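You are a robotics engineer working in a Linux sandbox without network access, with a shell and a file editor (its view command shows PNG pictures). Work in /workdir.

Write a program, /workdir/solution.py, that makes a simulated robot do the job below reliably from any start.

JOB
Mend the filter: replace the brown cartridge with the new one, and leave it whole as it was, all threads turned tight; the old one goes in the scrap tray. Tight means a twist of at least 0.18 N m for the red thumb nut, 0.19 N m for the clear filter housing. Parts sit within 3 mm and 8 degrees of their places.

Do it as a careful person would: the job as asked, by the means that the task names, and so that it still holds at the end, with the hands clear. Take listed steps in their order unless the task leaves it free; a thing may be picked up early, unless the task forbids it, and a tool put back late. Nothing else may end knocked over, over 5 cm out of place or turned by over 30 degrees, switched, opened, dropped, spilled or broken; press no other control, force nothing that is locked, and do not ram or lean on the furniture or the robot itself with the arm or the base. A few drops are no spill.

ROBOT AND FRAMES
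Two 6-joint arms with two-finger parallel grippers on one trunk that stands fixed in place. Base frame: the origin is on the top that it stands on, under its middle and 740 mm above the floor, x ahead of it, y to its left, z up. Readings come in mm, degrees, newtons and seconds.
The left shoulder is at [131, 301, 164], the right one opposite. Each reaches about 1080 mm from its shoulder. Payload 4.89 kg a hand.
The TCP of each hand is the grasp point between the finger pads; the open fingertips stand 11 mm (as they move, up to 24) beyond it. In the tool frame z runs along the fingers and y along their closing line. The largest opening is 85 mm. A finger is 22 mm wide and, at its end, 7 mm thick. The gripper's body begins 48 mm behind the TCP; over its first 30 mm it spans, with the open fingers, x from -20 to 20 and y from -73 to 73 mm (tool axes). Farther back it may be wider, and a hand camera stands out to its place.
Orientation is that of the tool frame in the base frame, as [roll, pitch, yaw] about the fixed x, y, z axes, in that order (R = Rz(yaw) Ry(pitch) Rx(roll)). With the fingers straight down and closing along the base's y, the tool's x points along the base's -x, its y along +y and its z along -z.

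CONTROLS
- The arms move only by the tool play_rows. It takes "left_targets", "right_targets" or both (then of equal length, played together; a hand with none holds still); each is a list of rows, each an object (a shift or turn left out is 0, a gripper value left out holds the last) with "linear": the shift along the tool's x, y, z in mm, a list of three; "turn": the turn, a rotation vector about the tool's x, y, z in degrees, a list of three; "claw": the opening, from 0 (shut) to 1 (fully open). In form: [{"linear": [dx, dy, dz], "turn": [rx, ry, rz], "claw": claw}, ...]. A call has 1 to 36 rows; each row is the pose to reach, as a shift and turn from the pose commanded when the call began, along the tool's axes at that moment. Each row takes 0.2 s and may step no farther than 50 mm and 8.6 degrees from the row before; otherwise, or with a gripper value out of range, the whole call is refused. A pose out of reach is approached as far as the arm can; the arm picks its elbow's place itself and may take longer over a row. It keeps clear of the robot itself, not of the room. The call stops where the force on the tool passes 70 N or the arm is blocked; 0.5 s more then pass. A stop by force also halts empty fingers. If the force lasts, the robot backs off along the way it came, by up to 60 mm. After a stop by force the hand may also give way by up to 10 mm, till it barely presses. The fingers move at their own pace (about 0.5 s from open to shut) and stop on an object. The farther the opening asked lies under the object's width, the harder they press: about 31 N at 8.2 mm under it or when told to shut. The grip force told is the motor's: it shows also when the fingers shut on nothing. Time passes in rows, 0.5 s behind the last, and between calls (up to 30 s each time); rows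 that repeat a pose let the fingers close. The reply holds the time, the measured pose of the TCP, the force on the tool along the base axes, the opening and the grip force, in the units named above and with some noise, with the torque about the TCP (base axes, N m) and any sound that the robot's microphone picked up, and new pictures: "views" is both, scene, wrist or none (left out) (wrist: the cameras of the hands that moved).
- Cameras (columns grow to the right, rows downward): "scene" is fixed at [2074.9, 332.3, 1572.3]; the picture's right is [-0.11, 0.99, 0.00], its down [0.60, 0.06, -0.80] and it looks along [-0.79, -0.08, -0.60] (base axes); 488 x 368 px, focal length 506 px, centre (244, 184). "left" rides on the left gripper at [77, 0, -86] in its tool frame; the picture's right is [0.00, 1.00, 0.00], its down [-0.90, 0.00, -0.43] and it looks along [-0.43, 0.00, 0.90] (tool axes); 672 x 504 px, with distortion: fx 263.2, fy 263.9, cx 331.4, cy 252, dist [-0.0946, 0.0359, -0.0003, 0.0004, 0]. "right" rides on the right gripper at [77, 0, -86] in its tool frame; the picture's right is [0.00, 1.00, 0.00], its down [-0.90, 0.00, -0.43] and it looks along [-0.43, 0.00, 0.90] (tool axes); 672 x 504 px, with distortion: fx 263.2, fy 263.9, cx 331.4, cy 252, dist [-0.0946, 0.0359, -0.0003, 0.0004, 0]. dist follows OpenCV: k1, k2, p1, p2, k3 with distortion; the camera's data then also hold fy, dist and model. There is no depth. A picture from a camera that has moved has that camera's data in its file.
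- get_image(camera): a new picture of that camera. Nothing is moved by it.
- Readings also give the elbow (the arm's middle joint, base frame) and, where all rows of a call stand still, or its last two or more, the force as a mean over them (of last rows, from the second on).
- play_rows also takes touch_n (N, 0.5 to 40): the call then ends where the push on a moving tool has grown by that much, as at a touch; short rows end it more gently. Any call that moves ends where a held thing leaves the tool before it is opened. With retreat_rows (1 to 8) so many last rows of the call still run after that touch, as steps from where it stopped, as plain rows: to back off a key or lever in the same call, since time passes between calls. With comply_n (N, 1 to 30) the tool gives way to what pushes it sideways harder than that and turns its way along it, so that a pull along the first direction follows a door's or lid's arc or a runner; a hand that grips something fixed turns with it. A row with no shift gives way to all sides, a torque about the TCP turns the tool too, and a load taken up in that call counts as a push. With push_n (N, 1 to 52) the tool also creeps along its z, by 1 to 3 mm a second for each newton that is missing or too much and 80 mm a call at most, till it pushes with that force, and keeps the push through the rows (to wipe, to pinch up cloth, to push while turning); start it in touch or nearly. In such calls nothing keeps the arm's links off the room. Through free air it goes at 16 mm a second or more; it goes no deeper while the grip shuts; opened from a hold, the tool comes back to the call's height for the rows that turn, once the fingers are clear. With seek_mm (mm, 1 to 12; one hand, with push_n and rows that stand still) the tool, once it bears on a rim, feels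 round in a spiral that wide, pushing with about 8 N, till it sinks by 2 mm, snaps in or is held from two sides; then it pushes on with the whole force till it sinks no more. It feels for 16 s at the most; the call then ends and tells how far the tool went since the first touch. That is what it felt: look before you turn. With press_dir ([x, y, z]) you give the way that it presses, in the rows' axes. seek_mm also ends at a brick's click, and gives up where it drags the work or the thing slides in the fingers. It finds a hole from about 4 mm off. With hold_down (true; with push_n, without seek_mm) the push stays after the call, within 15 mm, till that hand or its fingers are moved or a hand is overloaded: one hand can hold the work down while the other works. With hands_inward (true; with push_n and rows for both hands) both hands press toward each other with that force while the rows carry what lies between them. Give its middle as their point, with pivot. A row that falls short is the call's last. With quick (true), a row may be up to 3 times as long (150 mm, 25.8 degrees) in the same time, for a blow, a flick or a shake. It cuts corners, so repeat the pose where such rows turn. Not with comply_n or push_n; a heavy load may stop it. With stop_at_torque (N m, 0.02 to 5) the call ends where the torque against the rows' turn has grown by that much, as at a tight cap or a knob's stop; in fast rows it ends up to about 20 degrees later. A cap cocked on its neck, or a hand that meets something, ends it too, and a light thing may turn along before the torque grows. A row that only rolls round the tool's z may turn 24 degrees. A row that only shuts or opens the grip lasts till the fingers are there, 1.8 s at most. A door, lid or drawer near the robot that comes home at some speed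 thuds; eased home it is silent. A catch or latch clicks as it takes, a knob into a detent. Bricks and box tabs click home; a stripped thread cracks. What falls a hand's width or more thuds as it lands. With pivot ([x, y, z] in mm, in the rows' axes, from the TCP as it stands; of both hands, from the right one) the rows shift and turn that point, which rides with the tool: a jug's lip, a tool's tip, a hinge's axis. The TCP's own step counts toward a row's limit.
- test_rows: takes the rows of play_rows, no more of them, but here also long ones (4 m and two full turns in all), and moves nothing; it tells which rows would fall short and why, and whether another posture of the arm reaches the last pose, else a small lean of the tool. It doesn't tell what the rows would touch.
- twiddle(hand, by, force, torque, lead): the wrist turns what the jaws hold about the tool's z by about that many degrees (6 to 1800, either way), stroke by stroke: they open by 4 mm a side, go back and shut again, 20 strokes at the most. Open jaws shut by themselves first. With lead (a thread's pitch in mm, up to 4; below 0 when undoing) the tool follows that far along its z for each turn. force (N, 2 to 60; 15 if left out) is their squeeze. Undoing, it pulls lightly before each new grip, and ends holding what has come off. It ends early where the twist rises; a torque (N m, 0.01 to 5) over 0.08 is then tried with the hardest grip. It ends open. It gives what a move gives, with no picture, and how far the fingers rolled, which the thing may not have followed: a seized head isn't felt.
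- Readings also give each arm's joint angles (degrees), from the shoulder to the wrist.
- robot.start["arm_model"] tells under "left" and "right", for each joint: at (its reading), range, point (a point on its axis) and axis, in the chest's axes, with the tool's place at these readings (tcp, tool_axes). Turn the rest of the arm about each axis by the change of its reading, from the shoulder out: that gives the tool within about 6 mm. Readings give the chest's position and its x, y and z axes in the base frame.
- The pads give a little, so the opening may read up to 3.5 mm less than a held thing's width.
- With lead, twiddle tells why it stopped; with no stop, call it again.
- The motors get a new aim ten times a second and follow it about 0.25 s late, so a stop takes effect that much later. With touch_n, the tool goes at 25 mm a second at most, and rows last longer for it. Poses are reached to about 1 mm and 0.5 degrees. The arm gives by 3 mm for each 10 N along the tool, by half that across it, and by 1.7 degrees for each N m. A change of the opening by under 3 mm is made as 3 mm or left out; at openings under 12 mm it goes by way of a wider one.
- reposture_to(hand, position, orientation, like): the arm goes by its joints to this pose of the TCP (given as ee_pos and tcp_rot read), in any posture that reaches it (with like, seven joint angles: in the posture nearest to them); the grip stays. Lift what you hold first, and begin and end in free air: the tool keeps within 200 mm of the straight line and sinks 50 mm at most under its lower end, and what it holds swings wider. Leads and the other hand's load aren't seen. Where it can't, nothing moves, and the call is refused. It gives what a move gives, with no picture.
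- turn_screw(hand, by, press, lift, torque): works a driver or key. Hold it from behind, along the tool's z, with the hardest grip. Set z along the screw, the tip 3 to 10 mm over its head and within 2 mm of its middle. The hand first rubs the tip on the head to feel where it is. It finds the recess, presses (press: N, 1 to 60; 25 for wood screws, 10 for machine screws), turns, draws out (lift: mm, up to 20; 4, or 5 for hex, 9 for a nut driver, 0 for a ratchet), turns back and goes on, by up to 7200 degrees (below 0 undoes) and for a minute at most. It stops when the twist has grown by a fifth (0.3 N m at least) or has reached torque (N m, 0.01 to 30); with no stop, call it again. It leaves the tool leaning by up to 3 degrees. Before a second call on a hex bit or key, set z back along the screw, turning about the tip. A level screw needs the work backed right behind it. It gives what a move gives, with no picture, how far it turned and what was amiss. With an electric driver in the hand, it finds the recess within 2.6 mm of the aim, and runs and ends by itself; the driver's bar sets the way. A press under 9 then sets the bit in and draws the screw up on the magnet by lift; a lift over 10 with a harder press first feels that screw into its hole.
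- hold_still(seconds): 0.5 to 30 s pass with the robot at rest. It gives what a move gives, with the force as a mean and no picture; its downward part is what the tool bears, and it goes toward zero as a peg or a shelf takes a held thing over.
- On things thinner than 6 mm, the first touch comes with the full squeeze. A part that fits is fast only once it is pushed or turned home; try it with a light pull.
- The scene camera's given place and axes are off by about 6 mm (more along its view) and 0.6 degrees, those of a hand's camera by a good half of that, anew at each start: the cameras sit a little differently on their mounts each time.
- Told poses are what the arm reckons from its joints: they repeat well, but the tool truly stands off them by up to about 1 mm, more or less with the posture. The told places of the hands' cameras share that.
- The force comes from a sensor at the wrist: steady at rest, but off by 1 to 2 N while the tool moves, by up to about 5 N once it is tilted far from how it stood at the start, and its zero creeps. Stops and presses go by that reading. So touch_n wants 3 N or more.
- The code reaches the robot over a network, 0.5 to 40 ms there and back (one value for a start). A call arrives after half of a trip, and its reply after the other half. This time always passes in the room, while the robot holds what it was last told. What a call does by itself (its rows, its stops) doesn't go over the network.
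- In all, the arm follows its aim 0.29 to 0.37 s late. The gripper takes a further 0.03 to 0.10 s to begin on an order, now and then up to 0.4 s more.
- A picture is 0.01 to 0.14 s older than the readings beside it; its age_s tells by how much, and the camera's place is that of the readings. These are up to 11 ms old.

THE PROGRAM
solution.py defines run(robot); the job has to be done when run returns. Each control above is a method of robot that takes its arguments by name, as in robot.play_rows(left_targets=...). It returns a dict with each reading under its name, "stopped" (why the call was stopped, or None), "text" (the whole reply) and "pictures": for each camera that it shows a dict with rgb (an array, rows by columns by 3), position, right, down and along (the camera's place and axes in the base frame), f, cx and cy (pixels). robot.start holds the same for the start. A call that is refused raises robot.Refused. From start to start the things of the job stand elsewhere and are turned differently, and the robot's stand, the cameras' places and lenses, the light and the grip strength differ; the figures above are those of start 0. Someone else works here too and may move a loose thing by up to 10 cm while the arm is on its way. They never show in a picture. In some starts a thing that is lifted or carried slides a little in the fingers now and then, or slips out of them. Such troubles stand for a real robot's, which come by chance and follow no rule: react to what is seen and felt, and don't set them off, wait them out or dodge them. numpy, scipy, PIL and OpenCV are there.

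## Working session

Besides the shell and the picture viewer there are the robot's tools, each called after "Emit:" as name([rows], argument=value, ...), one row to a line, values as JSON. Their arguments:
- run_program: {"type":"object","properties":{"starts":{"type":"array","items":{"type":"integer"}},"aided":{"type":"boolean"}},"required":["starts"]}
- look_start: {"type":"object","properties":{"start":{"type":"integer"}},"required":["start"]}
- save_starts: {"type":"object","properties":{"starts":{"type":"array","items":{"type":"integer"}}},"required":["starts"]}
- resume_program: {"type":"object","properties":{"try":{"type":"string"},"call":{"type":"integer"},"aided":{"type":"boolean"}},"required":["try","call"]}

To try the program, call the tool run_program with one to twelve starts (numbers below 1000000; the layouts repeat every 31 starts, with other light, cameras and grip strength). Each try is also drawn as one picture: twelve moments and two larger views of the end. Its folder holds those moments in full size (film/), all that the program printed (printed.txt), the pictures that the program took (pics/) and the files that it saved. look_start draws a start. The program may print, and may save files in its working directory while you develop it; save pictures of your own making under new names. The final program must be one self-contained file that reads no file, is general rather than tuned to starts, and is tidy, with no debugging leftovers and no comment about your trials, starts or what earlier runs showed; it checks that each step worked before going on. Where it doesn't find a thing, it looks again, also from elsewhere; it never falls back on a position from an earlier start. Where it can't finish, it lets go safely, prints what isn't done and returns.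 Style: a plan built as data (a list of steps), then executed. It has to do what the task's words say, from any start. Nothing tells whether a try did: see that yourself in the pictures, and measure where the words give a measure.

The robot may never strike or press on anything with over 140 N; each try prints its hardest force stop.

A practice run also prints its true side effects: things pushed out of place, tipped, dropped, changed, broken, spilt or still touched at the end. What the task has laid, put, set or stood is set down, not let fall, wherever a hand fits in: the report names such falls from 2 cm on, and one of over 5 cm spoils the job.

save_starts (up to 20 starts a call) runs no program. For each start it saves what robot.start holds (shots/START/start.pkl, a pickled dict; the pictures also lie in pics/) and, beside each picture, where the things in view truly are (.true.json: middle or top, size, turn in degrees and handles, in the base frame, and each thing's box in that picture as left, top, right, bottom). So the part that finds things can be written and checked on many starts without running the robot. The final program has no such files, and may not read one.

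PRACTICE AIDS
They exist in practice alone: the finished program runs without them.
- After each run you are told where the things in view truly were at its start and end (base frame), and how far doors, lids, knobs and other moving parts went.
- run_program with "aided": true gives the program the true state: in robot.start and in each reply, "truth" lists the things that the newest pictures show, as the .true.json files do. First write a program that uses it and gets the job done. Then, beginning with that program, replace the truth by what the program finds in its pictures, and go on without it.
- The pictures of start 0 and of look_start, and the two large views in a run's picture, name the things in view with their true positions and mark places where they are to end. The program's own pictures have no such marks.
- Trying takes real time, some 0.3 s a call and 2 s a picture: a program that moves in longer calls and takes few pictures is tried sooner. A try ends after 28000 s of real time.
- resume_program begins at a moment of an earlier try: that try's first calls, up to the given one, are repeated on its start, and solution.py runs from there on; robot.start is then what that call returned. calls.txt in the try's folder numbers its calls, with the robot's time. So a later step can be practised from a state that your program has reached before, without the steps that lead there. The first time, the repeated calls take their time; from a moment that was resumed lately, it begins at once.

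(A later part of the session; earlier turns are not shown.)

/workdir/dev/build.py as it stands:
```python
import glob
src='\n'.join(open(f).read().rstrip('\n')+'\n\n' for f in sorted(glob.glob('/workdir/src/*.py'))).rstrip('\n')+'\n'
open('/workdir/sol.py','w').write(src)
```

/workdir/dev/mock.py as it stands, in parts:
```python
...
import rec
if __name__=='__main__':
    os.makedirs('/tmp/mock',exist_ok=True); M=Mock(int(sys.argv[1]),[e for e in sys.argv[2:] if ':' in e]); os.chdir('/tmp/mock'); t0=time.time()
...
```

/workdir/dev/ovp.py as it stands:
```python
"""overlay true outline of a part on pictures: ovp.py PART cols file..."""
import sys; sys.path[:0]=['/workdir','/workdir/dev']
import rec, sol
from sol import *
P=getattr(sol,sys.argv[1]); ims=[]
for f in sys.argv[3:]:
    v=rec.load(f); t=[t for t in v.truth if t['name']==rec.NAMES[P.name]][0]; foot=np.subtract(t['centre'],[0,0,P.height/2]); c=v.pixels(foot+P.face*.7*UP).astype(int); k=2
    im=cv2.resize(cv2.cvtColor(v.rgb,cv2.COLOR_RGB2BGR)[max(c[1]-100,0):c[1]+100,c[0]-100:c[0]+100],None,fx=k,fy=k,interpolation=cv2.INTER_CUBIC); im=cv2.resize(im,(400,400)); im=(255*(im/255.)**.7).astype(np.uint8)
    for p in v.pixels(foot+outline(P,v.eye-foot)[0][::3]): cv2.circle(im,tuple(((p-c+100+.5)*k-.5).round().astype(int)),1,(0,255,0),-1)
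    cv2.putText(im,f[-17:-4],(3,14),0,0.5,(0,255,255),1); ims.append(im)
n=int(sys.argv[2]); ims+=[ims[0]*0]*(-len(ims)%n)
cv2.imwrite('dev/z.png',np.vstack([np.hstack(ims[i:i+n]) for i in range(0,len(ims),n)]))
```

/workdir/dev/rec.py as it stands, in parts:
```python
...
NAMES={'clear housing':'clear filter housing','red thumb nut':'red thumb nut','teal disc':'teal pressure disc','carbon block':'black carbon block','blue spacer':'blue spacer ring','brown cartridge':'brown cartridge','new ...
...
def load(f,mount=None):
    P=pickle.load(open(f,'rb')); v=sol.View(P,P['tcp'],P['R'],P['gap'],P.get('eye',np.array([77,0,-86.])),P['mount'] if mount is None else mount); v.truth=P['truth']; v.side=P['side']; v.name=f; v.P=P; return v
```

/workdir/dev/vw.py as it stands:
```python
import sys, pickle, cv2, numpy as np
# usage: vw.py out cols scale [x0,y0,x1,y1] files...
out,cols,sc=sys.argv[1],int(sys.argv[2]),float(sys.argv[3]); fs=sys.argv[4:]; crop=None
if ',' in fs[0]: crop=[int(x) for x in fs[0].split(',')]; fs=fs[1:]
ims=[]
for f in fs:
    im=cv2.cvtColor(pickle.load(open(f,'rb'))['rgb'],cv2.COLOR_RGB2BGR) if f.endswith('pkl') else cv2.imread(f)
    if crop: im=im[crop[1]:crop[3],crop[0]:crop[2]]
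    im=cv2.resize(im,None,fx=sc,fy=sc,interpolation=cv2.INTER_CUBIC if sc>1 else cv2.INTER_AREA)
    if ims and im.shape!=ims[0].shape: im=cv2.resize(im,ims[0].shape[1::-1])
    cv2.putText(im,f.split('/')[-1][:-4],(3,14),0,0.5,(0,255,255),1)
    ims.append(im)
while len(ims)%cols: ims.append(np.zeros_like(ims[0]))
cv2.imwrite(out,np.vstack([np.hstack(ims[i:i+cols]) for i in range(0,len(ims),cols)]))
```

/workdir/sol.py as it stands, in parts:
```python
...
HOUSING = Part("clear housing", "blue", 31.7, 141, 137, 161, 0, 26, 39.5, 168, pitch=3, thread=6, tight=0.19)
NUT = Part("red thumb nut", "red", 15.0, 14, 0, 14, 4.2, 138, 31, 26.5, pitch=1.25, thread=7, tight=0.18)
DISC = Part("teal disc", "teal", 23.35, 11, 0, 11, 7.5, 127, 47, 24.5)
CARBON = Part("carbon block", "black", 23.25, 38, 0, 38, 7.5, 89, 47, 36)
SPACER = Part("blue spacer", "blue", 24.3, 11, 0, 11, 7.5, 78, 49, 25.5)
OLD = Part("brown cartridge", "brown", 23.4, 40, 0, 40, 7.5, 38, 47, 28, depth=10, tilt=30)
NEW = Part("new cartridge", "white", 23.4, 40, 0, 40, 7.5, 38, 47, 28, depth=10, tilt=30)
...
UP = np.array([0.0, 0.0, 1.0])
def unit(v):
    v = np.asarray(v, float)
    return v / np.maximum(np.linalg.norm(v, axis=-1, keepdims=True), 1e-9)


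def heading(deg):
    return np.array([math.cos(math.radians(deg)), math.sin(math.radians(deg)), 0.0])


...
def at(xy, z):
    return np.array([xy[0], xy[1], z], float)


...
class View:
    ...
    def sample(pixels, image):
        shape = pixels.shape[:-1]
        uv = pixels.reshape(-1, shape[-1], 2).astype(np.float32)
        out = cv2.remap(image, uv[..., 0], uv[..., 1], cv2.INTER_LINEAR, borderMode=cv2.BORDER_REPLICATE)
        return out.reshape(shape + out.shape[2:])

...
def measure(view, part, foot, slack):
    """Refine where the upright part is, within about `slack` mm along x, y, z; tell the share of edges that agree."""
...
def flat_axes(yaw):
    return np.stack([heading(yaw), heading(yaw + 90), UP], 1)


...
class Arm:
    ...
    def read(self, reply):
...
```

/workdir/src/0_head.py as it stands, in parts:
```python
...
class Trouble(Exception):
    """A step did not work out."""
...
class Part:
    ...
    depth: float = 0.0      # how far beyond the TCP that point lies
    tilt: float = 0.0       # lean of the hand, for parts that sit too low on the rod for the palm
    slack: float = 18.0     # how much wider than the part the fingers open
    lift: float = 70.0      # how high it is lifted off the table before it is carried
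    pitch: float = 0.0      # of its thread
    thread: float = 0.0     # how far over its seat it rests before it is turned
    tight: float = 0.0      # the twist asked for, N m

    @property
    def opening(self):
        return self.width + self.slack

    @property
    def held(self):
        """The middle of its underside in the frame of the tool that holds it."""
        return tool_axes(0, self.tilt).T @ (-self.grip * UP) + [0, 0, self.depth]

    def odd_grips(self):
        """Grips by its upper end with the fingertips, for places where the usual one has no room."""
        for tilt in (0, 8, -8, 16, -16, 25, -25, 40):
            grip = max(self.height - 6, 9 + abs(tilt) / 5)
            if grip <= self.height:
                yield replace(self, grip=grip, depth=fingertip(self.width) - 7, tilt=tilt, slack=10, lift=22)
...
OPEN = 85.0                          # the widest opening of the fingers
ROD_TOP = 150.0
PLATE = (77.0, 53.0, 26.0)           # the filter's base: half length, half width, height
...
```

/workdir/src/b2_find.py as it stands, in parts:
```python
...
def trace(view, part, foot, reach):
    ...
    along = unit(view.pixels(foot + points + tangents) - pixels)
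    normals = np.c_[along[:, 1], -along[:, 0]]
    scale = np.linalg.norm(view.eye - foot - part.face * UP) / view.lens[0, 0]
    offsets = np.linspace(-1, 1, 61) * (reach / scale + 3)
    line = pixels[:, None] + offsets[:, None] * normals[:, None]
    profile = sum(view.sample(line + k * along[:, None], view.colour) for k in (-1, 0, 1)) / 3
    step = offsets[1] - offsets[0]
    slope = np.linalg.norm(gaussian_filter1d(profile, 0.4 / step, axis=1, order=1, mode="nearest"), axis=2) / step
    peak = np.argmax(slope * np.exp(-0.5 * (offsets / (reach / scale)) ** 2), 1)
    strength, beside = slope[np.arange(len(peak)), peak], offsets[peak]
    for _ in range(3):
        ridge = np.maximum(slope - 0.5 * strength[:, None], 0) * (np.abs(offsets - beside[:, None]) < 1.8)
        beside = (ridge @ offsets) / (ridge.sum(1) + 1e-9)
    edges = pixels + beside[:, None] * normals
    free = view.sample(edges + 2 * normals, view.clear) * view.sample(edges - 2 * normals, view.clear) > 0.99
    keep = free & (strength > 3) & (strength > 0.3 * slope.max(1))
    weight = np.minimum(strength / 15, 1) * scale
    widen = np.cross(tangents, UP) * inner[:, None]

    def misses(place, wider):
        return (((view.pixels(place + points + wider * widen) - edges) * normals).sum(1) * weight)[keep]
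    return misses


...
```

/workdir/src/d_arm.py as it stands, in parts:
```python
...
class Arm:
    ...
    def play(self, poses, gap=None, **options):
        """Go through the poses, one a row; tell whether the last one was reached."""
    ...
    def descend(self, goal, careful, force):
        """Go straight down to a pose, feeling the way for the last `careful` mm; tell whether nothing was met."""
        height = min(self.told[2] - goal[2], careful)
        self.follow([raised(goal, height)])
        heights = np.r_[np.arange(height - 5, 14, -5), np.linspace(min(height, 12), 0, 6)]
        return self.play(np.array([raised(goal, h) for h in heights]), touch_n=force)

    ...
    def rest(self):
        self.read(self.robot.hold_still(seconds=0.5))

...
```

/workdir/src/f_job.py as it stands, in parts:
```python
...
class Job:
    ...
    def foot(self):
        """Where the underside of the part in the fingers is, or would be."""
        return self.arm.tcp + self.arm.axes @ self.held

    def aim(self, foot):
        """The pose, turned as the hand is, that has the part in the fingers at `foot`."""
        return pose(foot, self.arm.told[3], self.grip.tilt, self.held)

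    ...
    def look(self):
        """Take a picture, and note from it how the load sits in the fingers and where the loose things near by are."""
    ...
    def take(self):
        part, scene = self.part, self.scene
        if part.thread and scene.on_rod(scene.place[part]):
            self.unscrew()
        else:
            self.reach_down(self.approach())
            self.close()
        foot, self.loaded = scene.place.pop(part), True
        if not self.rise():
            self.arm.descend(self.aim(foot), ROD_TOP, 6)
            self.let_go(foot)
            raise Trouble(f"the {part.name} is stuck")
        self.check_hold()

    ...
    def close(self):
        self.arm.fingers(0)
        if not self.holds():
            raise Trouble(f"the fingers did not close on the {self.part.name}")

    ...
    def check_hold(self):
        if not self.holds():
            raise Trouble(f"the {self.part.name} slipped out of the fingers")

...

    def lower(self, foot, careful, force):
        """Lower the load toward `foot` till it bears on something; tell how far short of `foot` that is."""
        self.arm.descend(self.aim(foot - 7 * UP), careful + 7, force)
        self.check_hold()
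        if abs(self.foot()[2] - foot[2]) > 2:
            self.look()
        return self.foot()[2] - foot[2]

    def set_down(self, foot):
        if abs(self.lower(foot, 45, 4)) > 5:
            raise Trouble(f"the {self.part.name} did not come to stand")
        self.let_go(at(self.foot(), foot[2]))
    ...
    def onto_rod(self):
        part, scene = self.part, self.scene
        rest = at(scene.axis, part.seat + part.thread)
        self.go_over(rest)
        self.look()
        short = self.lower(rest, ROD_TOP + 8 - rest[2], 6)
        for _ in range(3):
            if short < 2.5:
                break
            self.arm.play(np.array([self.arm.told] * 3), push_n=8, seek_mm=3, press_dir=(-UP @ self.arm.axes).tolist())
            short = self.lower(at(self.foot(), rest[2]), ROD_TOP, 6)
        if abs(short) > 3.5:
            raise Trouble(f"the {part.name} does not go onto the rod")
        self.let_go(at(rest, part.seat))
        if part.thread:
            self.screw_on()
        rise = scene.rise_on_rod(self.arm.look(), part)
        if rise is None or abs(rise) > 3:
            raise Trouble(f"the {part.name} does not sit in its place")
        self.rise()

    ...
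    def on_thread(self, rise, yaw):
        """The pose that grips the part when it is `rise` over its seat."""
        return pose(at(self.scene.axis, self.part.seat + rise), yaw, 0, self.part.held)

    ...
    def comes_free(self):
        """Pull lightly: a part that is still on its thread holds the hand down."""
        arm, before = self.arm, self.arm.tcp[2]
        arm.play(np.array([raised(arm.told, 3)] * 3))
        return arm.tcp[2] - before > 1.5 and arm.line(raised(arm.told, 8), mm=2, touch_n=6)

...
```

```bash
cd /workdir; grep -n -E "rise_on_rod|rough|lower|Trouble" runs/020_start103/log.txt | grep -E "block|Trouble|lower" | cut -c1-190 | head -40
```

```text
66:    lower [ 240.6 -240.     0. ] 45 4 -> 0.73 
145:    lower [ 280.6 -120.     0. ] 45 4 -> -0.34 
166:    lower [ -19.4 -240.     0. ] 45 4 -> -0.07 
181:    rough v30 block shift [ 1.4 -0.  -3.4] agree 0.54 foot [122.3 119.5  67. ] TRUE (array([121., 120.,  70.]), 0)
184:    rough v31 block shift [-2.  -0.1  4.3] agree 0.53 foot [118.8 120.1   1.2] TRUE (array([119., 120.,   0.]), 0)
185:    lower [120.6 120.    0. ] 45 4 -> 1.25 
205:    lower [ 360.6 -180.     0. ] 45 4 -> 0.10 
225:    lower [255.6  62.    4. ] 45 4 -> 0.52 
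237:Trouble: the new cartridge is not where it was.
278:    lower [ -59.4 -160.     0. ] 45 4 -> 0.42 
298:    lower [ 120.6 -120.    38. ] 120.00 6 -> 0.62 
319:    lower [ 120.6 -120.    78. ] 80.00 6 -> 0.47 
337:    rough v49 block shift [ 0.  -1.3 -2.6] agree 0.55 foot [ 121.4 -120.9  167.5] TRUE (array([ 121., -120.,  170.]), 0)
340:    rough v50 block shift [-1.4  8.5  9.8] agree 0.38 foot [ 119.  -112.6   96.4] TRUE (array([ 120., -120.,   89.]), 0)
341:    lower [ 120.6 -120.    89. ] 69.00 6 -> 7.39 
345:    rough v51 block shift [-0.2  0.2  1.2] agree 0.36 foot [ 119.8 -113.1   97.6] TRUE (array([ 121., -120.,   89.]), 0)
346:    lower [ 120.1 -113.2   89. ] 150.00 6 -> 8.59 
350:    rough v52 block shift [ 0.6  0.4 -0. ] agree 0.40 foot [ 119.1 -112.    97.3] TRUE (array([ 119., -120.,   89.]), 0)
351:    lower [ 118.5 -112.3   89. ] 150.00 6 -> 8.34 
355:    rough v53 block shift [-0.6 -0.3 -0.1] agree 0.40 foot [ 119.7 -112.    97.3] TRUE (array([ 121., -120.,   89.]), 0)
356:    lower [ 120.3 -111.6   89. ] 150.00 6 -> 8.33 
357:Trouble: the carbon block does not go onto the rod.
363:    rough v54 block shift [  4.6  -7.5 -10.7] agree 0.55 foot [125.1 112.3  60.9] TRUE (array([124., 113.,  64.]), 0)
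366:    rough v55 block shift [-0.8  3.   4.4] agree 0.37 foot [119.9 123.3   1.6] TRUE (array([120., 121.,   0.]), 0)
367:    lower [120.6 120.    0. ] 45 4 -> 1.61 
382:    rough v58 block shift [-0.3 -0.7 -2.6] agree 0.55 foot [ 120.2 -120.9  166.8] TRUE (array([ 120., -120.,  169.]), 0)
385:    rough v59 block shift [ 4.5  7.7 10. ] agree 0.42 foot [ 124.7 -113.2   96.8] TRUE (array([ 120., -120.,   89.]), 0)
386:    lower [ 120.6 -120.    89. ] 69.00 6 -> 7.77 
390:    rough v60 block shift [-0.5  0.1 -0. ] agree 0.40 foot [ 125.  -113.5   97. ] TRUE (array([ 121., -120.,   89.]), 0)
391:    lower [ 125.6 -113.6   89. ] 150.00 6 -> 7.98 
395:    rough v61 block shift [0.5 0.1 1.5] agree 0.39 foot [ 124.1 -113.1   98. ] TRUE (array([ 119., -120.,   89.]), 0)
396:    lower [ 123.5 -113.2   89. ] 150.00 6 -> 9.02 
400:    rough v62 block shift [-0.4  0.  -1.7] agree 0.40 foot [ 124.5 -114.    96.5] TRUE (array([ 120., -121.,   89.]), 0)
401:    lower [ 124.7 -114.1   89. ] 150.00 6 -> 7.48 
402:Trouble: the carbon block does not go onto the rod.
408:    rough v63 block shift [-1.4 -8.7 -9.8] agree 0.55 foot [ 359.4 -188.8   60.3] TRUE (array([ 359., -188.,   63.]), 0)
411:    rough v64 block shift [1.6 6.2 7.3] agree 0.42 foot [ 362.4 -173.8    5.1] TRUE (array([ 361., -179.,    0.]), 0)
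412:    lower [ 360.6 -180.     0. ] 45 4 -> 5.11 
413:Trouble: the carbon block did not come to stand.
418:    rough v65 block shift [ 0.7 -6.3 -7.5] agree 0.54 foot [361.  -66.1  62.7] TRUE (array([360., -65.,  65.]), 1)
```

```bash
cd /workdir; R=runs/020_start103; OMP_NUM_THREADS=1 python3 dev/ovp.py CARBON 3 $R/v030.pkl $R/v031.pkl $R/v049.pkl $R/v050.pkl $R/v055.pkl $R/v064.pkl
```

```text
(no output)
```

View /workdir/dev/z.png

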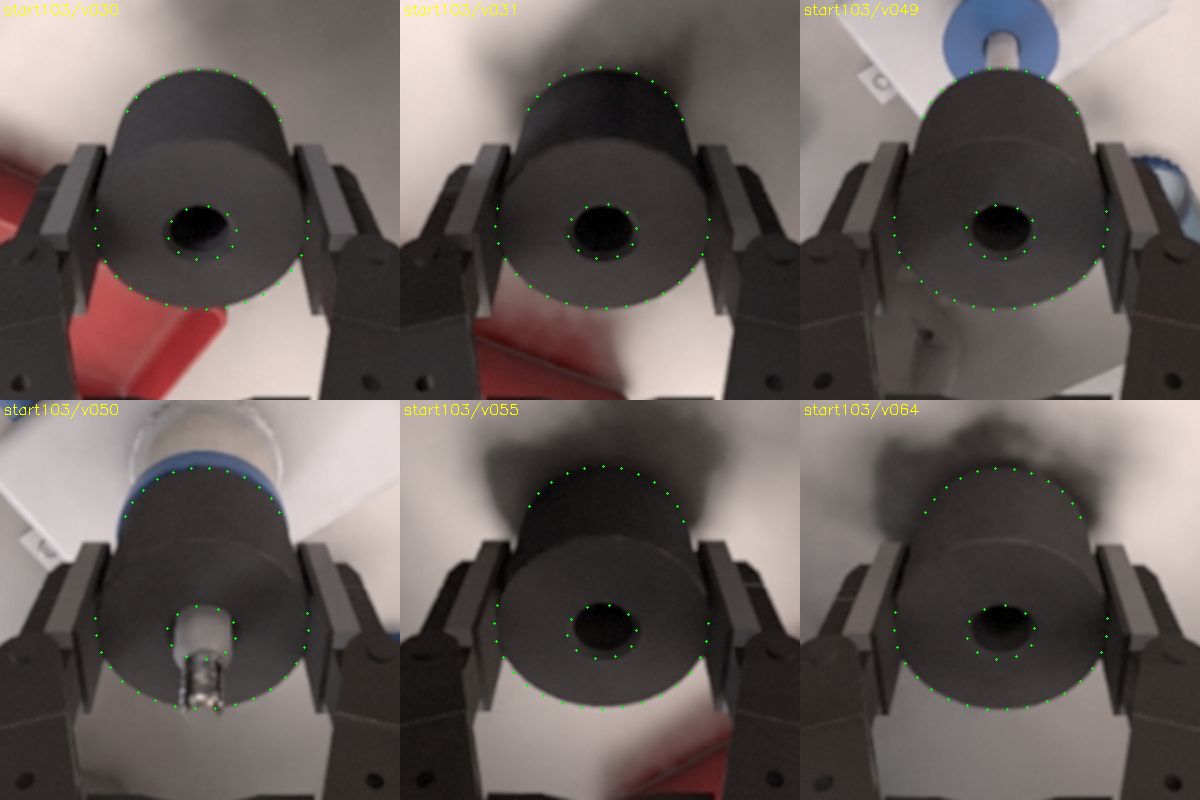

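```bash
cd /workdir; cat > dev/evheld.py <<'E'
"""held / on-rod measure on recorded views"""
import sys,re,glob,pickle; sys.path[:0]=['/workdir','/workdir/dev']
import rec, sol
from sol import *
PART={'housing':HOUSING,'nut':NUT,'disc':DISC,'block':CARBON,'spacer':SPACER,'brown':OLD,'new':NEW}
def cases(pattern):
    for log in sorted(glob.glob(pattern+'/log.txt')):
        L=open(log).read().splitlines(); d=log[:-7]; axis=None
        for i,l in enumerate(L):
            m=re.match(r'\s+calibrate .*-> \(\[\s*(\S+)\s+(\S+)\s',l)
            if m: axis=np.array([float(m[1]),float(m[2]),0])
            m=re.match(r'\s+rough v(\d+) (\w+) ',l)
            if m:
                f=d+'v%03d.pkl'%int(m[1]); kind='rod' if L[i+1].strip().startswith('rise_on_rod') else 'held'
                yield kind,f,PART[m[2]],axis
def truth(v,part):
    t=[t for t in v.truth if t['name']==rec.NAMES[part.name]]
    return t and (np.subtract(t[0]['centre'],[0,0,part.height/2]),t[0]['tilt'])
if __name__=='__main__':
    out=[]
    for kind,f,part,axis in cases('runs/020_*'):
        if kind!='held': continue
        v=rec.load(f); t=truth(v,part)
        if not t or abs(v.P['told'][4]-part.tilt)>1: continue
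        nominal=v.tcp+v.tool@part.held
        if np.linalg.norm(nominal-t[0])>12: continue
        r=[(nominal,0),measure(v,part,nominal,(.7,.7,.7)),measure(v,part,nominal,(1,1,3)),measure(v,part,nominal,(3,3,3))]
        flat=flat_axes(v.P['told'][3])
        out.append((part.name,f,[np.r_[(a-t[0])@flat,b] for a,b in r],t[1],t[0][2]))
    pickle.dump(out,open('/tmp/evheld.pkl','wb'))
    for p in PART.values():
        E=np.array([o[2] for o in out if o[0]==p.name]); print(p.name,len(E))
        for k,n in enumerate(('nominal','tight','xy tight','loose')): print('   ',n.ljust(9),'mean',E[:,k,:3].mean(0),'sd',E[:,k,:3].std(0),'max',np.abs(E[:,k,:3]).max(0),'agree %.2f min %.2f'%(E[:,k,3].mean(),E[:,k,3].min()))
E
grep -m2 calibrate runs/020_start103/log.txt | cut -c1-200; time OMP_NUM_THREADS=1 python3 dev/evheld.py
```

```text
    calibrate ((v13,housing),(v14,housing),(v15,housing),(v16,housing)) [ 120.  -122.5    0. ] -> ([ 120.6 -120.     0. ],[ 0.3  5.2 -4.5  0.   0.  -0. ],0.22) 
    calibrate ((v13,housing),(v14,housing),(v15,housing),(v16,housing)) [ 120.6 -120.     0. ] -> ([ 120.6 -120.     0. ],[ 0.5  4.4 -4.   0.   0.  -0. ],0.30) 
clear housing 19
    nominal   mean [-0.3  0.   0.6] sd [0.6 0.5 1.6] max [1.1 0.9 6.9] agree 0.00 min 0.00
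    tight     mean [-0.1  0.1 -0.2] sd [0.6 0.4 0.5] max [1.3 0.8 1.2] agree 0.51 min 0.45
    xy tight  mean [-0.2  0.1 -0.3] sd [0.6 0.4 0.5] max [1.3 0.8 1.2] agree 0.51 min 0.45
    loose     mean [-0.2  0.1 -0.3] sd [0.6 0.4 0.5] max [1.3 0.8 1.3] agree 0.51 min 0.44
red thumb nut 19
    nominal   mean [-0.2 -0.  -0.1] sd [0.7 0.2 0.4] max [1.6 0.5 1.3] agree 0.00 min 0.00
    tight     mean [-0.4 -0.  -0.3] sd [0.5 0.3 0.4] max [1.3 0.6 1.2] agree 0.68 min 0.66
    xy tight  mean [-0.5 -0.  -0.4] sd [0.4 0.3 0.4] max [1.3 0.6 1.2] agree 0.68 min 0.66
    loose     mean [-0.6 -0.  -0.4] sd [0.4 0.3 0.4] max [1.4 0.6 1.2] agree 0.68 min 0.66
teal disc 19
    nominal   mean [-0.5  0.2  0.1] sd [0.7 0.2 0.4] max [2.  0.6 1.1] agree 0.00 min 0.00
    tight     mean [-0.2  0.1 -0.2] sd [0.4 0.2 0.4] max [0.9 0.5 1. ] agree 0.63 min 0.46
    xy tight  mean [-0.2  0.1 -0.2] sd [0.4 0.2 0.4] max [1.  0.5 1.1] agree 0.62 min 0.46
    loose     mean [-0.2  0.1 -0.2] sd [0.4 0.2 0.4] max [1.  0.5 1. ] agree 0.63 min 0.46
carbon block 77
    nominal   mean [-0.3 -0.1 -0. ] sd [0.6 0.4 0.4] max [2.5 0.9 1.2] agree 0.00 min 0.00
    tight     mean [ 1.2 -0.1  0.7] sd [2.8 0.5 3.2] max [8.5 1.4 9.9] agree 0.49 min 0.33
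    xy tight  mean [ 1.5 -0.1  0.9] sd [3.  0.5 3.4] max [ 8.1  1.4 10. ] agree 0.50 min 0.33
    loose     mean [ 1.6 -0.1  1.1] sd [3.  0.5 3.4] max [ 8.1  1.4 10. ] agree 0.50 min 0.34
blue spacer 20
    nominal   mean [-0.2  0.1  0.2] sd [0.8 0.4 0.5] max [1.7 0.7 1.2] agree 0.00 min 0.00
    tight     mean [-0.1  0.1 -0. ] sd [0.3 0.4 0.5] max [0.6 0.7 0.9] agree 0.68 min 0.57
    xy tight  mean [-0.1  0.1 -0. ] sd [0.3 0.4 0.5] max [0.6 0.7 0.9] agree 0.68 min 0.57
    loose     mean [-0.1  0.1 -0. ] sd [0.3 0.4 0.5] max [0.6 0.7 0.9] agree 0.68 min 0.57
brown cartridge 11
    nominal   mean [-0.2  0.   0.4] sd [0.4 0.2 0.9] max [0.9 0.3 3.1] agree 0.00 min 0.00
    tight     mean [0.2 0.  0.1] sd [0.5 0.2 0.4] max [1.  0.4 1. ] agree 0.47 min 0.41
    xy tight  mean [0.2 0.  0.1] sd [0.5 0.2 0.5] max [1.  0.4 1. ] agree 0.47 min 0.41
    loose     mean [0.2 0.  0.1] sd [0.5 0.2 0.5] max [1.  0.4 1.1] agree 0.47 min 0.41
new cartridge 11
    nominal   mean [-0.2  0.1  0. ] sd [0.6 0.3 0.4] max [1.1 0.7 0.8] agree 0.00 min 0.00
    tight     mean [ 0.3  0.1 -0.5] sd [0.6 0.3 1.2] max [1.3 0.4 2.9] agree 0.44 min 0.38
    xy tight  mean [ 0.3  0.1 -0.6] sd [0.6 0.3 1.2] max [1.3 0.4 3. ] agree 0.44 min 0.38
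    loose     mean [ 0.3  0.1 -0.6] sd [0.6 0.3 1.2] max [1.3 0.4 3. ] agree 0.44 min 0.38
real	1m1.199s
user	1m0.258s
sys	0m0.634s
```

```bash
cd /workdir; cat > /tmp/ev2.py <<'E'
import sys; sys.path[:0]=['/workdir','/workdir/dev']
from evheld import *
OPT={}
def outline2(part, eye):
    out = np.array([heading(a) for a in range(0, 360, 4)])
    facing = out @ eye > part.radius
    points = out * part.radius + np.where(facing, part.wall, part.face)[:, None] * UP
    tangents=np.cross(UP,out)
    if part.bore:
        points, tangents = np.r_[points, out[::3] * part.bore + part.face * UP], np.r_[tangents, tangents[::3]]
        if OPT.get('rim') and part.face>20:
            points=np.r_[points,out[facing]*part.radius+part.face*UP]; tangents=np.r_[tangents,np.cross(UP,out[facing])]
        if OPT.get('side') and part.face>20 and math.hypot(*eye[:2])>part.radius+5:
            a=math.degrees(math.atan2(eye[1],eye[0])); d=math.degrees(math.acos(part.radius/math.hypot(*eye[:2])))
            side=np.array([part.radius*heading(a+s*d)+z*UP for s in(-1,1) for z in np.arange(2,part.face,2.)])
            points=np.r_[points,side]; tangents=np.r_[tangents,np.tile(UP,(len(side),1))]
    else:
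        return O(part,eye)
    return points, tangents, np.hypot(points[:, 0], points[:, 1]) < part.radius / 2
O=sol.outline
def trace2(view, part, foot, reach):
    points, tangents, inner = outline2(part, view.eye - foot)
    pixels = view.pixels(foot + points)
    along = unit(view.pixels(foot + points + tangents) - pixels)
    normals = np.c_[along[:, 1], -along[:, 0]]
    scale = np.linalg.norm(view.eye - foot - part.face * UP) / view.lens[0, 0]
    offsets = np.linspace(-1, 1, 61) * (reach / scale + 3)
    line = pixels[:, None] + offsets[:, None] * normals[:, None]
    K=OPT.get('K',(-1,0,1))
    profile = sum(view.sample(line + k * along[:, None], view.colour) for k in K) / len(K)
    step = offsets[1] - offsets[0]
    slope = np.linalg.norm(gaussian_filter1d(profile, 0.4 / step, axis=1, order=1, mode="nearest"), axis=2) / step
    if OPT.get('sharp'):
        slope=np.maximum(slope-OPT['sharp']*gaussian_filter1d(slope,3/step,axis=1,mode='nearest'),0)
    rate=slope
    if OPT.get('rel'): rate=slope*100/(gaussian_filter1d(profile.mean(2),2/step,axis=1,mode='nearest')+OPT['rel'])
    peak = np.argmax(rate * np.exp(-0.5 * (offsets / (reach / scale)) ** 2), 1)
    strength, beside = slope[np.arange(len(peak)), peak], offsets[peak]
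    for _ in range(3):
        ridge = np.maximum(slope - 0.5 * strength[:, None], 0) * (np.abs(offsets - beside[:, None]) < 1.8)
        beside = (ridge @ offsets) / (ridge.sum(1) + 1e-9)
    strength=rate[np.arange(len(peak)), peak]
    edges = pixels + beside[:, None] * normals
    free = view.sample(edges + 2 * normals, view.clear) * view.sample(edges - 2 * normals, view.clear) > 0.99
    keep = free & (strength > OPT.get('min',3)) & (strength > 0.3 * rate.max(1))
    weight = np.minimum(strength / OPT.get('full',15), 1) * scale
    widen = np.cross(tangents, UP) * inner[:, None]
    def misses(place, wider):
        return (((view.pixels(place + points + wider * widen) - edges) * normals).sum(1) * weight)[keep]
    return misses
sol.outline=outline2; sol.trace=trace2
V=eval(sys.argv[1]); names=sys.argv[2].split(',')
res={}
for kind,f,part,axis in cases('runs/020_*'):
    if kind!='held' or part not in [PART[n] for n in names]: continue
    v=rec.load(f); t=truth(v,part)
    if not t or abs(v.P['told'][4]-part.tilt)>1: continue
    nominal=v.tcp+v.tool@part.held
    if np.linalg.norm(nominal-t[0])>12: continue
    flat=flat_axes(v.P['told'][3])
    for k,o in enumerate(V):
        OPT.clear(); OPT.update(o); a,b=measure(v,part,nominal,(3,3,3))
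        res.setdefault((part.name,k,'air' if 50<t[0][2]<80 or t[0][2]>135 else 'down'),[]).append(np.r_[(a-t[0])@flat,b])
for (n,k,w),E in sorted(res.items()):
    E=np.array(E); print(n[:8],w.ljust(4),len(E),'mean',E[:,:3].mean(0),'sd',E[:,:3].std(0),'max',np.abs(E[:,:3]).max(0),'agree %.2f min %.2f'%(E[:,3].mean(),E[:,3].min()),V[k])
E
time OMP_NUM_THREADS=1 python3 /tmp/ev2.py "[{},dict(rim=1),dict(rim=1,side=1),dict(rim=1,side=1,rel=12),dict(rim=1,side=1,sharp=1,min=1,full=5),dict(rim=1,side=1,sharp=1,rel=12,min=1.5,full=6,K=(-3,-2,-1,0,1,2,3)),dict(rim=1,sharp=1,rel=12,min=1.5,full=6,K=(-3,-2,-1,0,1,2,3))]" block
```

```text
carbon b air  38 mean [-0.5 -0.  -1.1] sd [0.5 0.4 1.2] max [1.6 0.8 3. ] agree 0.56 min 0.47 {}
carbon b down 39 mean [ 3.6 -0.1  3.2] sd [3.  0.5 3.6] max [ 8.1  1.4 10. ] agree 0.43 min 0.34 {}
carbon b air  38 mean [-0.5 -0.  -1.2] sd [0.5 0.4 1. ] max [1.7 0.7 3. ] agree 0.54 min 0.45 {'rim': 1}
carbon b down 39 mean [ 2.9 -0.1  2.6] sd [3.  0.5 3.6] max [ 8.5  1.4 11. ] agree 0.40 min 0.30 {'rim': 1}
carbon b air  38 mean [-0.4  0.  -1. ] sd [0.5 0.4 0.9] max [1.6 0.8 2.9] agree 0.47 min 0.39 {'rim': 1, 'side': 1}
carbon b down 39 mean [ 3.1 -0.1  2.9] sd [2.8 0.5 3.2] max [ 8.2  1.4 10.4] agree 0.34 min 0.26 {'rim': 1, 'side': 1}
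carbon b air  38 mean [-0.6  0.  -1.5] sd [0.5 0.4 1.1] max [1.7 0.7 3.3] agree 0.47 min 0.40 {'rim': 1, 'side': 1, 'rel': 12}
carbon b down 39 mean [1.  0.  0.8] sd [1.  0.5 2. ] max [2.7 1.1 6.1] agree 0.37 min 0.30 {'rim': 1, 'side': 1, 'rel': 12}
carbon b air  38 mean [-0.5  0.  -1.2] sd [0.5 0.4 1. ] max [1.7 0.8 2.9] agree 0.46 min 0.40 {'rim': 1, 'side': 1, 'sharp': 1, 'min': 1, 'full': 5}
carbon b down 39 mean [ 3.8 -0.1  3.5] sd [3.1 0.5 3.5] max [ 7.9  1.4 10.7] agree 0.33 min 0.26 {'rim': 1, 'side': 1, 'sharp': 1, 'min': 1, 'full': 5}
carbon b air  38 mean [-0.6  0.  -1.6] sd [0.5 0.4 1.1] max [1.8 0.8 3.4] agree 0.46 min 0.39 {'rim': 1, 'side': 1, 'sharp': 1, 'rel': 12, 'min': 1.5, 'full': 6, 'K': (-3, -2, -1, 0, 1, 2, 3)}
carbon b down 39 mean [0.7 0.  0.3] sd [1.  0.6 2. ] max [2.9 1.4 5.9] agree 0.36 min 0.30 {'rim': 1, 'side': 1, 'sharp': 1, 'rel': 12, 'min': 1.5, 'full': 6, 'K': (-3, -2, -1, 0, 1, 2, 3)}
carbon b air  38 mean [-0.7  0.  -1.7] sd [0.5 0.4 1.1] max [1.8 0.7 3.6] agree 0.53 min 0.46 {'rim': 1, 'sharp': 1, 'rel': 12, 'min': 1.5, 'full': 6, 'K': (-3, -2, -1, 0, 1, 2, 3)}
carbon b down 39 mean [ 0.5  0.  -0.2] sd [0.9 0.6 1.9] max [2.8 1.4 5.9] agree 0.43 min 0.36 {'rim': 1, 'sharp': 1, 'rel': 12, 'min': 1.5, 'full': 6, 'K': (-3, -2, -1, 0, 1, 2, 3)}
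real	1m1.275s
user	1m0.870s
sys	0m0.308s
```

```bash
cd /workdir; time OMP_NUM_THREADS=1 python3 /tmp/ev2.py "[{},dict(rim=1,rel=12),dict(rim=1,rel=30),dict(rim=1,rel=12,K=(-2,-1,0,1,2),full=10)]" block,housing,nut,disc,spacer,brown,new | cut -c1-170
```

```text
blue spa air  20 mean [-0.1  0.1 -0. ] sd [0.3 0.4 0.5] max [0.6 0.7 0.9] agree 0.68 min 0.57 {}
blue spa air  20 mean [-0.1  0.1 -0.1] sd [0.3 0.4 0.5] max [0.6 0.7 0.9] agree 0.65 min 0.54 {'rim': 1, 'rel': 12}
blue spa air  20 mean [-0.1  0.1 -0.1] sd [0.3 0.4 0.5] max [0.6 0.7 0.9] agree 0.65 min 0.56 {'rim': 1, 'rel': 30}
blue spa air  20 mean [-0.1  0.1 -0.1] sd [0.3 0.4 0.5] max [0.6 0.7 0.9] agree 0.65 min 0.54 {'rim': 1, 'rel': 12, 'K': (-2, -1, 0, 1, 2), 'full': 10}
brown ca air  11 mean [0.2 0.  0.1] sd [0.5 0.2 0.5] max [1.  0.4 1.1] agree 0.47 min 0.41 {}
brown ca air  11 mean [0.2 0.  0.1] sd [0.5 0.2 0.5] max [1.  0.4 1. ] agree 0.47 min 0.41 {'rim': 1, 'rel': 12}
brown ca air  11 mean [0.2 0.  0.1] sd [0.5 0.2 0.5] max [1.  0.4 1.1] agree 0.47 min 0.41 {'rim': 1, 'rel': 30}
brown ca air  11 mean [0.2 0.  0. ] sd [0.5 0.2 0.5] max [1.  0.4 1. ] agree 0.47 min 0.41 {'rim': 1, 'rel': 12, 'K': (-2, -1, 0, 1, 2), 'full': 10}
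carbon b air  38 mean [-0.5 -0.  -1.1] sd [0.5 0.4 1.2] max [1.6 0.8 3. ] agree 0.56 min 0.47 {}
carbon b down 39 mean [ 3.6 -0.1  3.2] sd [3.  0.5 3.6] max [ 8.1  1.4 10. ] agree 0.43 min 0.34 {}
carbon b air  38 mean [-0.6  0.  -1.6] sd [0.5 0.4 1.1] max [1.8 0.7 3.5] agree 0.54 min 0.46 {'rim': 1, 'rel': 12}
carbon b down 39 mean [ 0.8 -0.   0.4] sd [0.9 0.5 1.9] max [2.6 1.2 6. ] agree 0.44 min 0.36 {'rim': 1, 'rel': 12}
carbon b air  38 mean [-0.6  0.  -1.6] sd [0.5 0.4 1.1] max [1.8 0.7 3.5] agree 0.54 min 0.47 {'rim': 1, 'rel': 30}
carbon b down 39 mean [ 0.8 -0.   0.4] sd [0.9 0.5 1.8] max [2.7 1.3 6. ] agree 0.44 min 0.37 {'rim': 1, 'rel': 30}
carbon b air  38 mean [-0.7  0.  -1.6] sd [0.5 0.4 1.1] max [1.8 0.7 3.5] agree 0.53 min 0.46 {'rim': 1, 'rel': 12, 'K': (-2, -1, 0, 1, 2), 'full': 10}
carbon b down 39 mean [ 0.8 -0.   0.4] sd [0.9 0.6 1.9] max [2.5 1.2 6. ] agree 0.43 min 0.36 {'rim': 1, 'rel': 12, 'K': (-2, -1, 0, 1, 2), 'full': 10}
clear ho air  18 mean [-0.2  0.2 -0.3] sd [0.6 0.4 0.6] max [1.3 0.8 1.3] agree 0.51 min 0.44 {}
clear ho down 1 mean [ 0.2 -0.3 -0.3] sd [0. 0. 0.] max [0.2 0.3 0.3] agree 0.58 min 0.58 {}
clear ho air  18 mean [-0.2  0.2 -0.2] sd [0.6 0.4 0.6] max [1.3 0.9 1.3] agree 0.51 min 0.46 {'rim': 1, 'rel': 12}
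clear ho down 1 mean [ 0.2 -0.3 -0.3] sd [0. 0. 0.] max [0.2 0.3 0.3] agree 0.58 min 0.58 {'rim': 1, 'rel': 12}
clear ho air  18 mean [-0.4  0.1 -0.5] sd [1.4 0.4 1.2] max [5.7 0.8 5.1] agree 0.52 min 0.46 {'rim': 1, 'rel': 30}
clear ho down 1 mean [ 0.2 -0.3 -0.3] sd [0. 0. 0.] max [0.2 0.3 0.3] agree 0.58 min 0.58 {'rim': 1, 'rel': 30}
clear ho air  18 mean [-0.2  0.2 -0.3] sd [0.6 0.4 0.5] max [1.3 0.8 1.3] agree 0.51 min 0.45 {'rim': 1, 'rel': 12, 'K': (-2, -1, 0, 1, 2), 'full': 10}
clear ho down 1 mean [ 0.1 -0.3 -0.3] sd [0. 0. 0.] max [0.1 0.3 0.3] agree 0.58 min 0.58 {'rim': 1, 'rel': 12, 'K': (-2, -1, 0, 1, 2), 'full': 10}
new cart air  10 mean [ 0.2  0.1 -0.4] sd [0.6 0.3 1. ] max [1.3 0.4 2.8] agree 0.45 min 0.39 {}
new cart down 1 mean [ 1.  -0.1 -3. ] sd [0. 0. 0.] max [1.  0.1 3. ] agree 0.38 min 0.38 {}
new cart air  10 mean [ 0.2  0.1 -0.3] sd [0.6 0.3 1. ] max [1.3 0.4 2.6] agree 0.44 min 0.38 {'rim': 1, 'rel': 12}
new cart down 1 mean [ 1.  -0.3 -2.9] sd [0. 0. 0.] max [1.  0.3 2.9] agree 0.38 min 0.38 {'rim': 1, 'rel': 12}
new cart air  10 mean [ 0.2  0.1 -0.3] sd [0.6 0.3 1. ] max [1.3 0.4 2.6] agree 0.44 min 0.38 {'rim': 1, 'rel': 30}
new cart down 1 mean [ 1.  -0.2 -2.8] sd [0. 0. 0.] max [1.  0.2 2.8] agree 0.39 min 0.39 {'rim': 1, 'rel': 30}
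new cart air  10 mean [ 0.2  0.1 -0.4] sd [0.6 0.3 1. ] max [1.3 0.4 2.8] agree 0.43 min 0.37 {'rim': 1, 'rel': 12, 'K': (-2, -1, 0, 1, 2), 'full': 10}
new cart down 1 mean [ 0.9 -0.  -2.9] sd [0. 0. 0.] max [0.9 0.  2.9] agree 0.39 min 0.39 {'rim': 1, 'rel': 12, 'K': (-2, -1, 0, 1, 2), 'full': 10}
red thum air  19 mean [-0.6 -0.  -0.4] sd [0.4 0.3 0.4] max [1.4 0.6 1.2] agree 0.68 min 0.66 {}
red thum air  19 mean [-0.6 -0.  -0.4] sd [0.4 0.3 0.4] max [1.4 0.6 1.2] agree 0.68 min 0.66 {'rim': 1, 'rel': 12}
red thum air  19 mean [-0.6 -0.  -0.4] sd [0.4 0.3 0.4] max [1.4 0.6 1.2] agree 0.68 min 0.66 {'rim': 1, 'rel': 30}
red thum air  19 mean [-0.6 -0.  -0.5] sd [0.4 0.3 0.4] max [1.4 0.6 1.3] agree 0.68 min 0.65 {'rim': 1, 'rel': 12, 'K': (-2, -1, 0, 1, 2), 'full': 10}
teal dis air  19 mean [-0.2  0.1 -0.2] sd [0.4 0.2 0.4] max [1.  0.5 1. ] agree 0.63 min 0.46 {}
teal dis air  19 mean [-0.2  0.1 -0.3] sd [0.4 0.2 0.5] max [1.  0.6 1.1] agree 0.60 min 0.45 {'rim': 1, 'rel': 12}
teal dis air  19 mean [-0.2  0.1 -0.3] sd [0.4 0.2 0.4] max [1.  0.6 1. ] agree 0.61 min 0.46 {'rim': 1, 'rel': 30}
teal dis air  19 mean [-0.3  0.1 -0.3] sd [0.4 0.2 0.5] max [1.  0.5 1.1] agree 0.61 min 0.47 {'rim': 1, 'rel': 12, 'K': (-2, -1, 0, 1, 2), 'full': 10}
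real	1m19.001s
user	1m18.212s
sys	0m0.542s
```

```bash
cd /workdir; grep -n -B8 -A14 "SLIP" runs/020_start108/log.txt | cut -c1-200; grep -l -E "SLIP" runs/*/log.txt runs/*/printed.txt
```

```text
445-        . t881 [130.5 100.3 197.5 260.    0. ] at [130.4 100.6 198. ] f [ 0.3  1.2 -1.1] tz 0.00 gap 45.3 sq 0 touch=15 
446-Done: screw the nut on tight
447-        . t884 [ -9.1 201.2 238.  280.    0. ] at [ -9.9 200.3 237.9] f [ 0.4  1.1 -1.2] tz -0.02 gap 57.9 sq 0 
448-    over [ -9.1 201.2   0. ] tilt 0.0 yaw 280 room 35 of 35
449-    spy v61 housing True [ -9.2 200.8   0. ] TRUE (array([-10. , 201. ,   0.5]), 0)
450-        . t885 [ -9.2 200.8 220.  280.    0. ] at [ -9.8 200.8 219.5] f [ 0.   1.2 -0.4] tz 0.01 gap 57.9 sq 0 
451-        . t888 [ -9.2 200.8 168.  280.    0. ] at [ -9.  201.1 168.3] f [-0.2  1.5 -0.3] tz 0.00 gap 57.9 sq 0 touch=6 
452-        . t890 [ -9.2 200.8 168.  280.    0. ] at [ -9.1 201.1 168.4] f [-0.2  1.1 -0. ] tz -0.01 gap 39.6 sq 43 
453:        . t893 [ -9.2 200.8 237.6 280.    0. ] at [ -9.  200.6 238.2] gap 0.0 SLIP stopped in row 8 (right hand): the held thing left the tool; the commanded pose is now the measured one
454-Trouble: what the hand held slipped out of it.
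455-        . t894 [ -9.  200.6 238.2 280.1  -0.2] at [ -9.  200.6 238.1] f [-0.1  1.6 -1.3] tz 0.00 gap 57.6 sq 0 
456-        . t895 [ -9.  200.6 238.2 280.1  -0.2] at [ -9.  200.6 238.1] f [ 0.   1.6 -1.3] tz 0.00 gap 57.6 sq 0 touch=15 
457-        . t898 [ -9.1 201.2 260.  352.1  15. ] at [ -8.9 201.2 259.7] f [ 0.2  1.8 -2.1] tz -0.08 gap 85.2 sq 0 
458-    spy v62 housing False [ -9.1 201.2   0. ] TRUE (array([ 79. , 213. , -47.5]), 90)
459-        . t904 [-21.9 125.  260.  249.9  15. ] at [-21.7 125.1 260. ] f [-0.1  2.3  0. ] tz 0.05 gap 85.2 sq 0 
460-        . t908 [ -9.1 201.2 260.  136.1  15. ] at [ -9.3 200.7 259.8] f [ 0.1  0.3 -0.2] tz 0.04 gap 85.2 sq 0 
461-        . t908 [ -9.1 201.2 260.  136.1  15. ] at [ -9.3 200.7 259.9] f [ 0.2  0.9 -0.2] tz 0.05 gap 85.2 sq 0 
462-    spy v63 housing False [ -9.1 201.2   0. ] TRUE (array([ 79. , 213. , -47.5]), 90)
463-        . t911 [-85.6 242.8 320.  136.2  15.1] at [-86.1 243.2 319.5] f [-0.1  1.6 -0.5] tz 0.07 gap 85.2 sq 0 
464-        . t913 [-124.5  312.   320.   136.2   15. ] at [-124.7  312.2  319.6] f [-0.1  1.   0.2] tz 0.05 gap 85.2 sq 0 
465-        . t914 [-124.5  312.   320.   136.2   15. ] at [-124.5  312.2  319.7] f [ 0.1  1.1 -0.3] tz 0.06 gap 85.2 sq 0 
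466-    spy v64 housing False [ -9.1 201.2   0. ] TRUE (array([ 79. , 213. , -47.5]), 90)
467-        . t920 [-150.2  125.7  320.   298.2   15. ] at [-149.8  126.5  320.1] f [-0.2  2.1 -0.4] tz -0.03 gap 85.2 sq 0 
runs/020_start108/log.txt
runs/020_start99/log.txt
runs/020_start108/printed.txt
runs/020_start99/printed.txt
```

```bash
cd /workdir; R=runs/020_start108; python3 dev/vw.py dev/z.png 3 0.7 $R/v06[2-7].pkl; ls $R | wc -l
```

```text
103
```

View /workdir/dev/z.png

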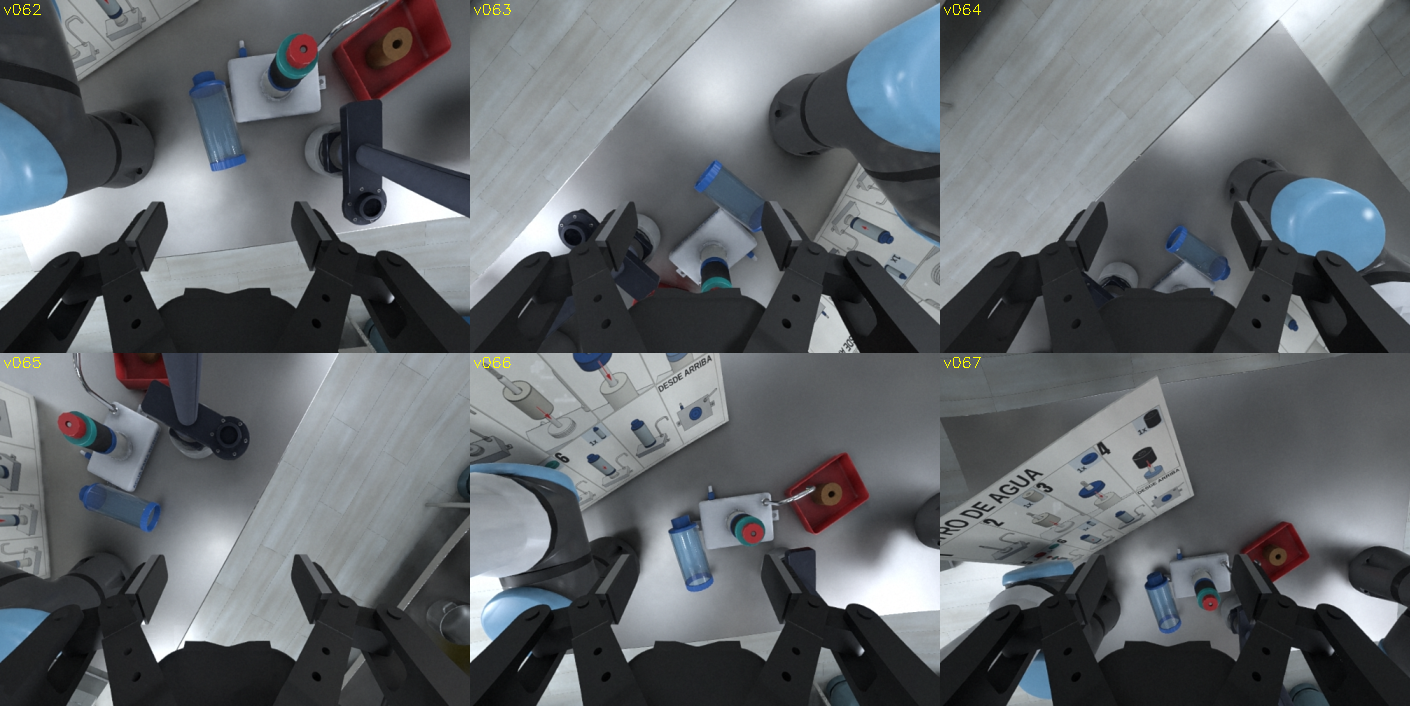

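```bash
cd /workdir; cp -r src /tmp/src_before; python3 - <<'E'
import re
def sub(f,a,b):
    s=open(f).read(); assert s.count(a)==1,(f,a,s.count(a)); open(f,'w').write(s.replace(a,b))
f='src/b2_find.py'
sub(f,"""    if part.bore:
        points, out = np.r_[points, out[::3] * part.bore + part.face * UP], np.r_[out, out[::3]]
""","""    if part.bore:
        rim = out[facing & (part.face > 20)]
        points = np.r_[points, np.r_[rim * part.radius, out[::3] * part.bore] + part.face * UP]
        out = np.r_[out, rim, out[::3]]
""")
sub(f,"""    peak = np.argmax(slope * np.exp(-0.5 * (offsets / (reach / scale)) ** 2), 1)
    strength, beside = slope[np.arange(len(peak)), peak], offsets[peak]
    for _ in range(3):
        ridge = np.maximum(slope - 0.5 * strength[:, None], 0) * (np.abs(offsets - beside[:, None]) < 1.8)
""","""    contrast = 100 * slope / (gaussian_filter1d(profile.mean(2), 2 / step, axis=1, mode="nearest") + 12)
    peak = np.arange(len(line)), np.argmax(contrast * np.exp(-0.5 * (offsets / (reach / scale)) ** 2), 1)
    strength, beside = contrast[peak], offsets[peak[1]]
    for _ in range(3):
        ridge = np.maximum(slope - 0.5 * slope[peak][:, None], 0) * (np.abs(offsets - beside[:, None]) < 1.8)
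""")
sub(f,"(strength > 0.3 * slope.max(1))","(strength > 0.3 * contrast.max(1))")
f='src/0_head.py'
sub(f,"""    @property
    def held(self):""","""    @property
    def leeway(self):
        \"\"\"How far from its seat it may seem to be, and yet not be caught on the rod's shoulder or end.\"\"\"
        return 3.0 if self.thread else min(12.0, (ROD_SHOULDER - self.seat) / 2)

    @property
    def held(self):""")
sub(f,"ROD_TOP = 150.0","ROD_SHOULDER, ROD_TOP = 135.0, 150.0")
f='src/f_job.py'
sub(f,'''    def lower(self, foot, careful, force):
        """Lower the load toward `foot` till it bears on something; tell how far short of `foot` that is."""
        self.arm.descend(self.aim(foot - 7 * UP), careful + 7, force)
        self.check_hold()
        if abs(self.foot()[2] - foot[2]) > 2:
            self.look()
        return self.foot()[2] - foot[2]

    def set_down(self, foot):
        if abs(self.lower(foot, 45, 4)) > 5:
''','''    def lower(self, foot, careful, force, leeway):
        """Lower the load toward `foot` till it bears on something; tell whether that is at `foot`'s height."""
        free = self.arm.descend(self.aim(foot - 9 * UP), careful + 9, force)
        self.check_hold()
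        if abs(self.foot()[2] - foot[2]) > leeway:
            self.look()
        return not free and abs(self.foot()[2] - foot[2]) <= leeway

    def set_down(self, foot):
        if not self.lower(foot, 45, 4, 8):
''')
sub(f,'''        short = self.lower(rest, ROD_TOP + 8 - rest[2], 6)
        for _ in range(3):
            if short < 2.5:
                break
            self.arm.play(np.array([self.arm.told] * 3), push_n=8, seek_mm=3, press_dir=(-UP @ self.arm.axes).tolist())
            short = self.lower(at(self.foot(), rest[2]), ROD_TOP, 6)
        if abs(short) > 3.5:
            raise Trouble(f"the {part.name} does not go onto the rod")
''','''        seated = self.lower(rest, ROD_TOP + 8 - rest[2], 6, part.leeway)
        for _ in range(3):
            if not seated and self.foot()[2] > rest[2]:
                self.arm.play(np.array([self.arm.told] * 3), push_n=8, seek_mm=3,
                              press_dir=(-UP @ self.arm.axes).tolist())
                seated = self.lower(at(self.foot(), rest[2]), ROD_TOP, 6, part.leeway)
        if not seated:
            raise Trouble(f"the {part.name} does not go onto the rod")
''')
sub(f,"if rise is None or abs(rise) > 3:","if rise is None or abs(rise) > part.leeway:")
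sub(f,'''            self.close()
            arm.line(self.on_thread(rise + lead + 0.5, high), deg=12)
''','''            self.close()
            if turned == first > part.thread - 1 and self.comes_free():
                return
            arm.line(self.on_thread(rise + lead + 0.5, high), deg=12)
''')
E
python3 dev/build.py; grep -n "def descend" -A8 src/d_arm.py; grep -n "push_n" -B3 -A3 runs/020_start103/log.txt | head -30 | cut -c1-220
```

```text
75:    def descend(self, goal, careful, force):
76-        """Go straight down to a pose, feeling the way for the last `careful` mm; tell whether nothing was met."""
77-        height = min(self.told[2] - goal[2], careful)
78-        self.follow([raised(goal, height)])
79-        heights = np.r_[np.arange(height - 5, 14, -5), np.linspace(min(height, 12), 0, 6)]
80-        return self.play(np.array([raised(goal, h) for h in heights]), touch_n=force)
81-
82-    def fingers(self, gap):
83-        self.play(np.array([self.told]), gap)
```

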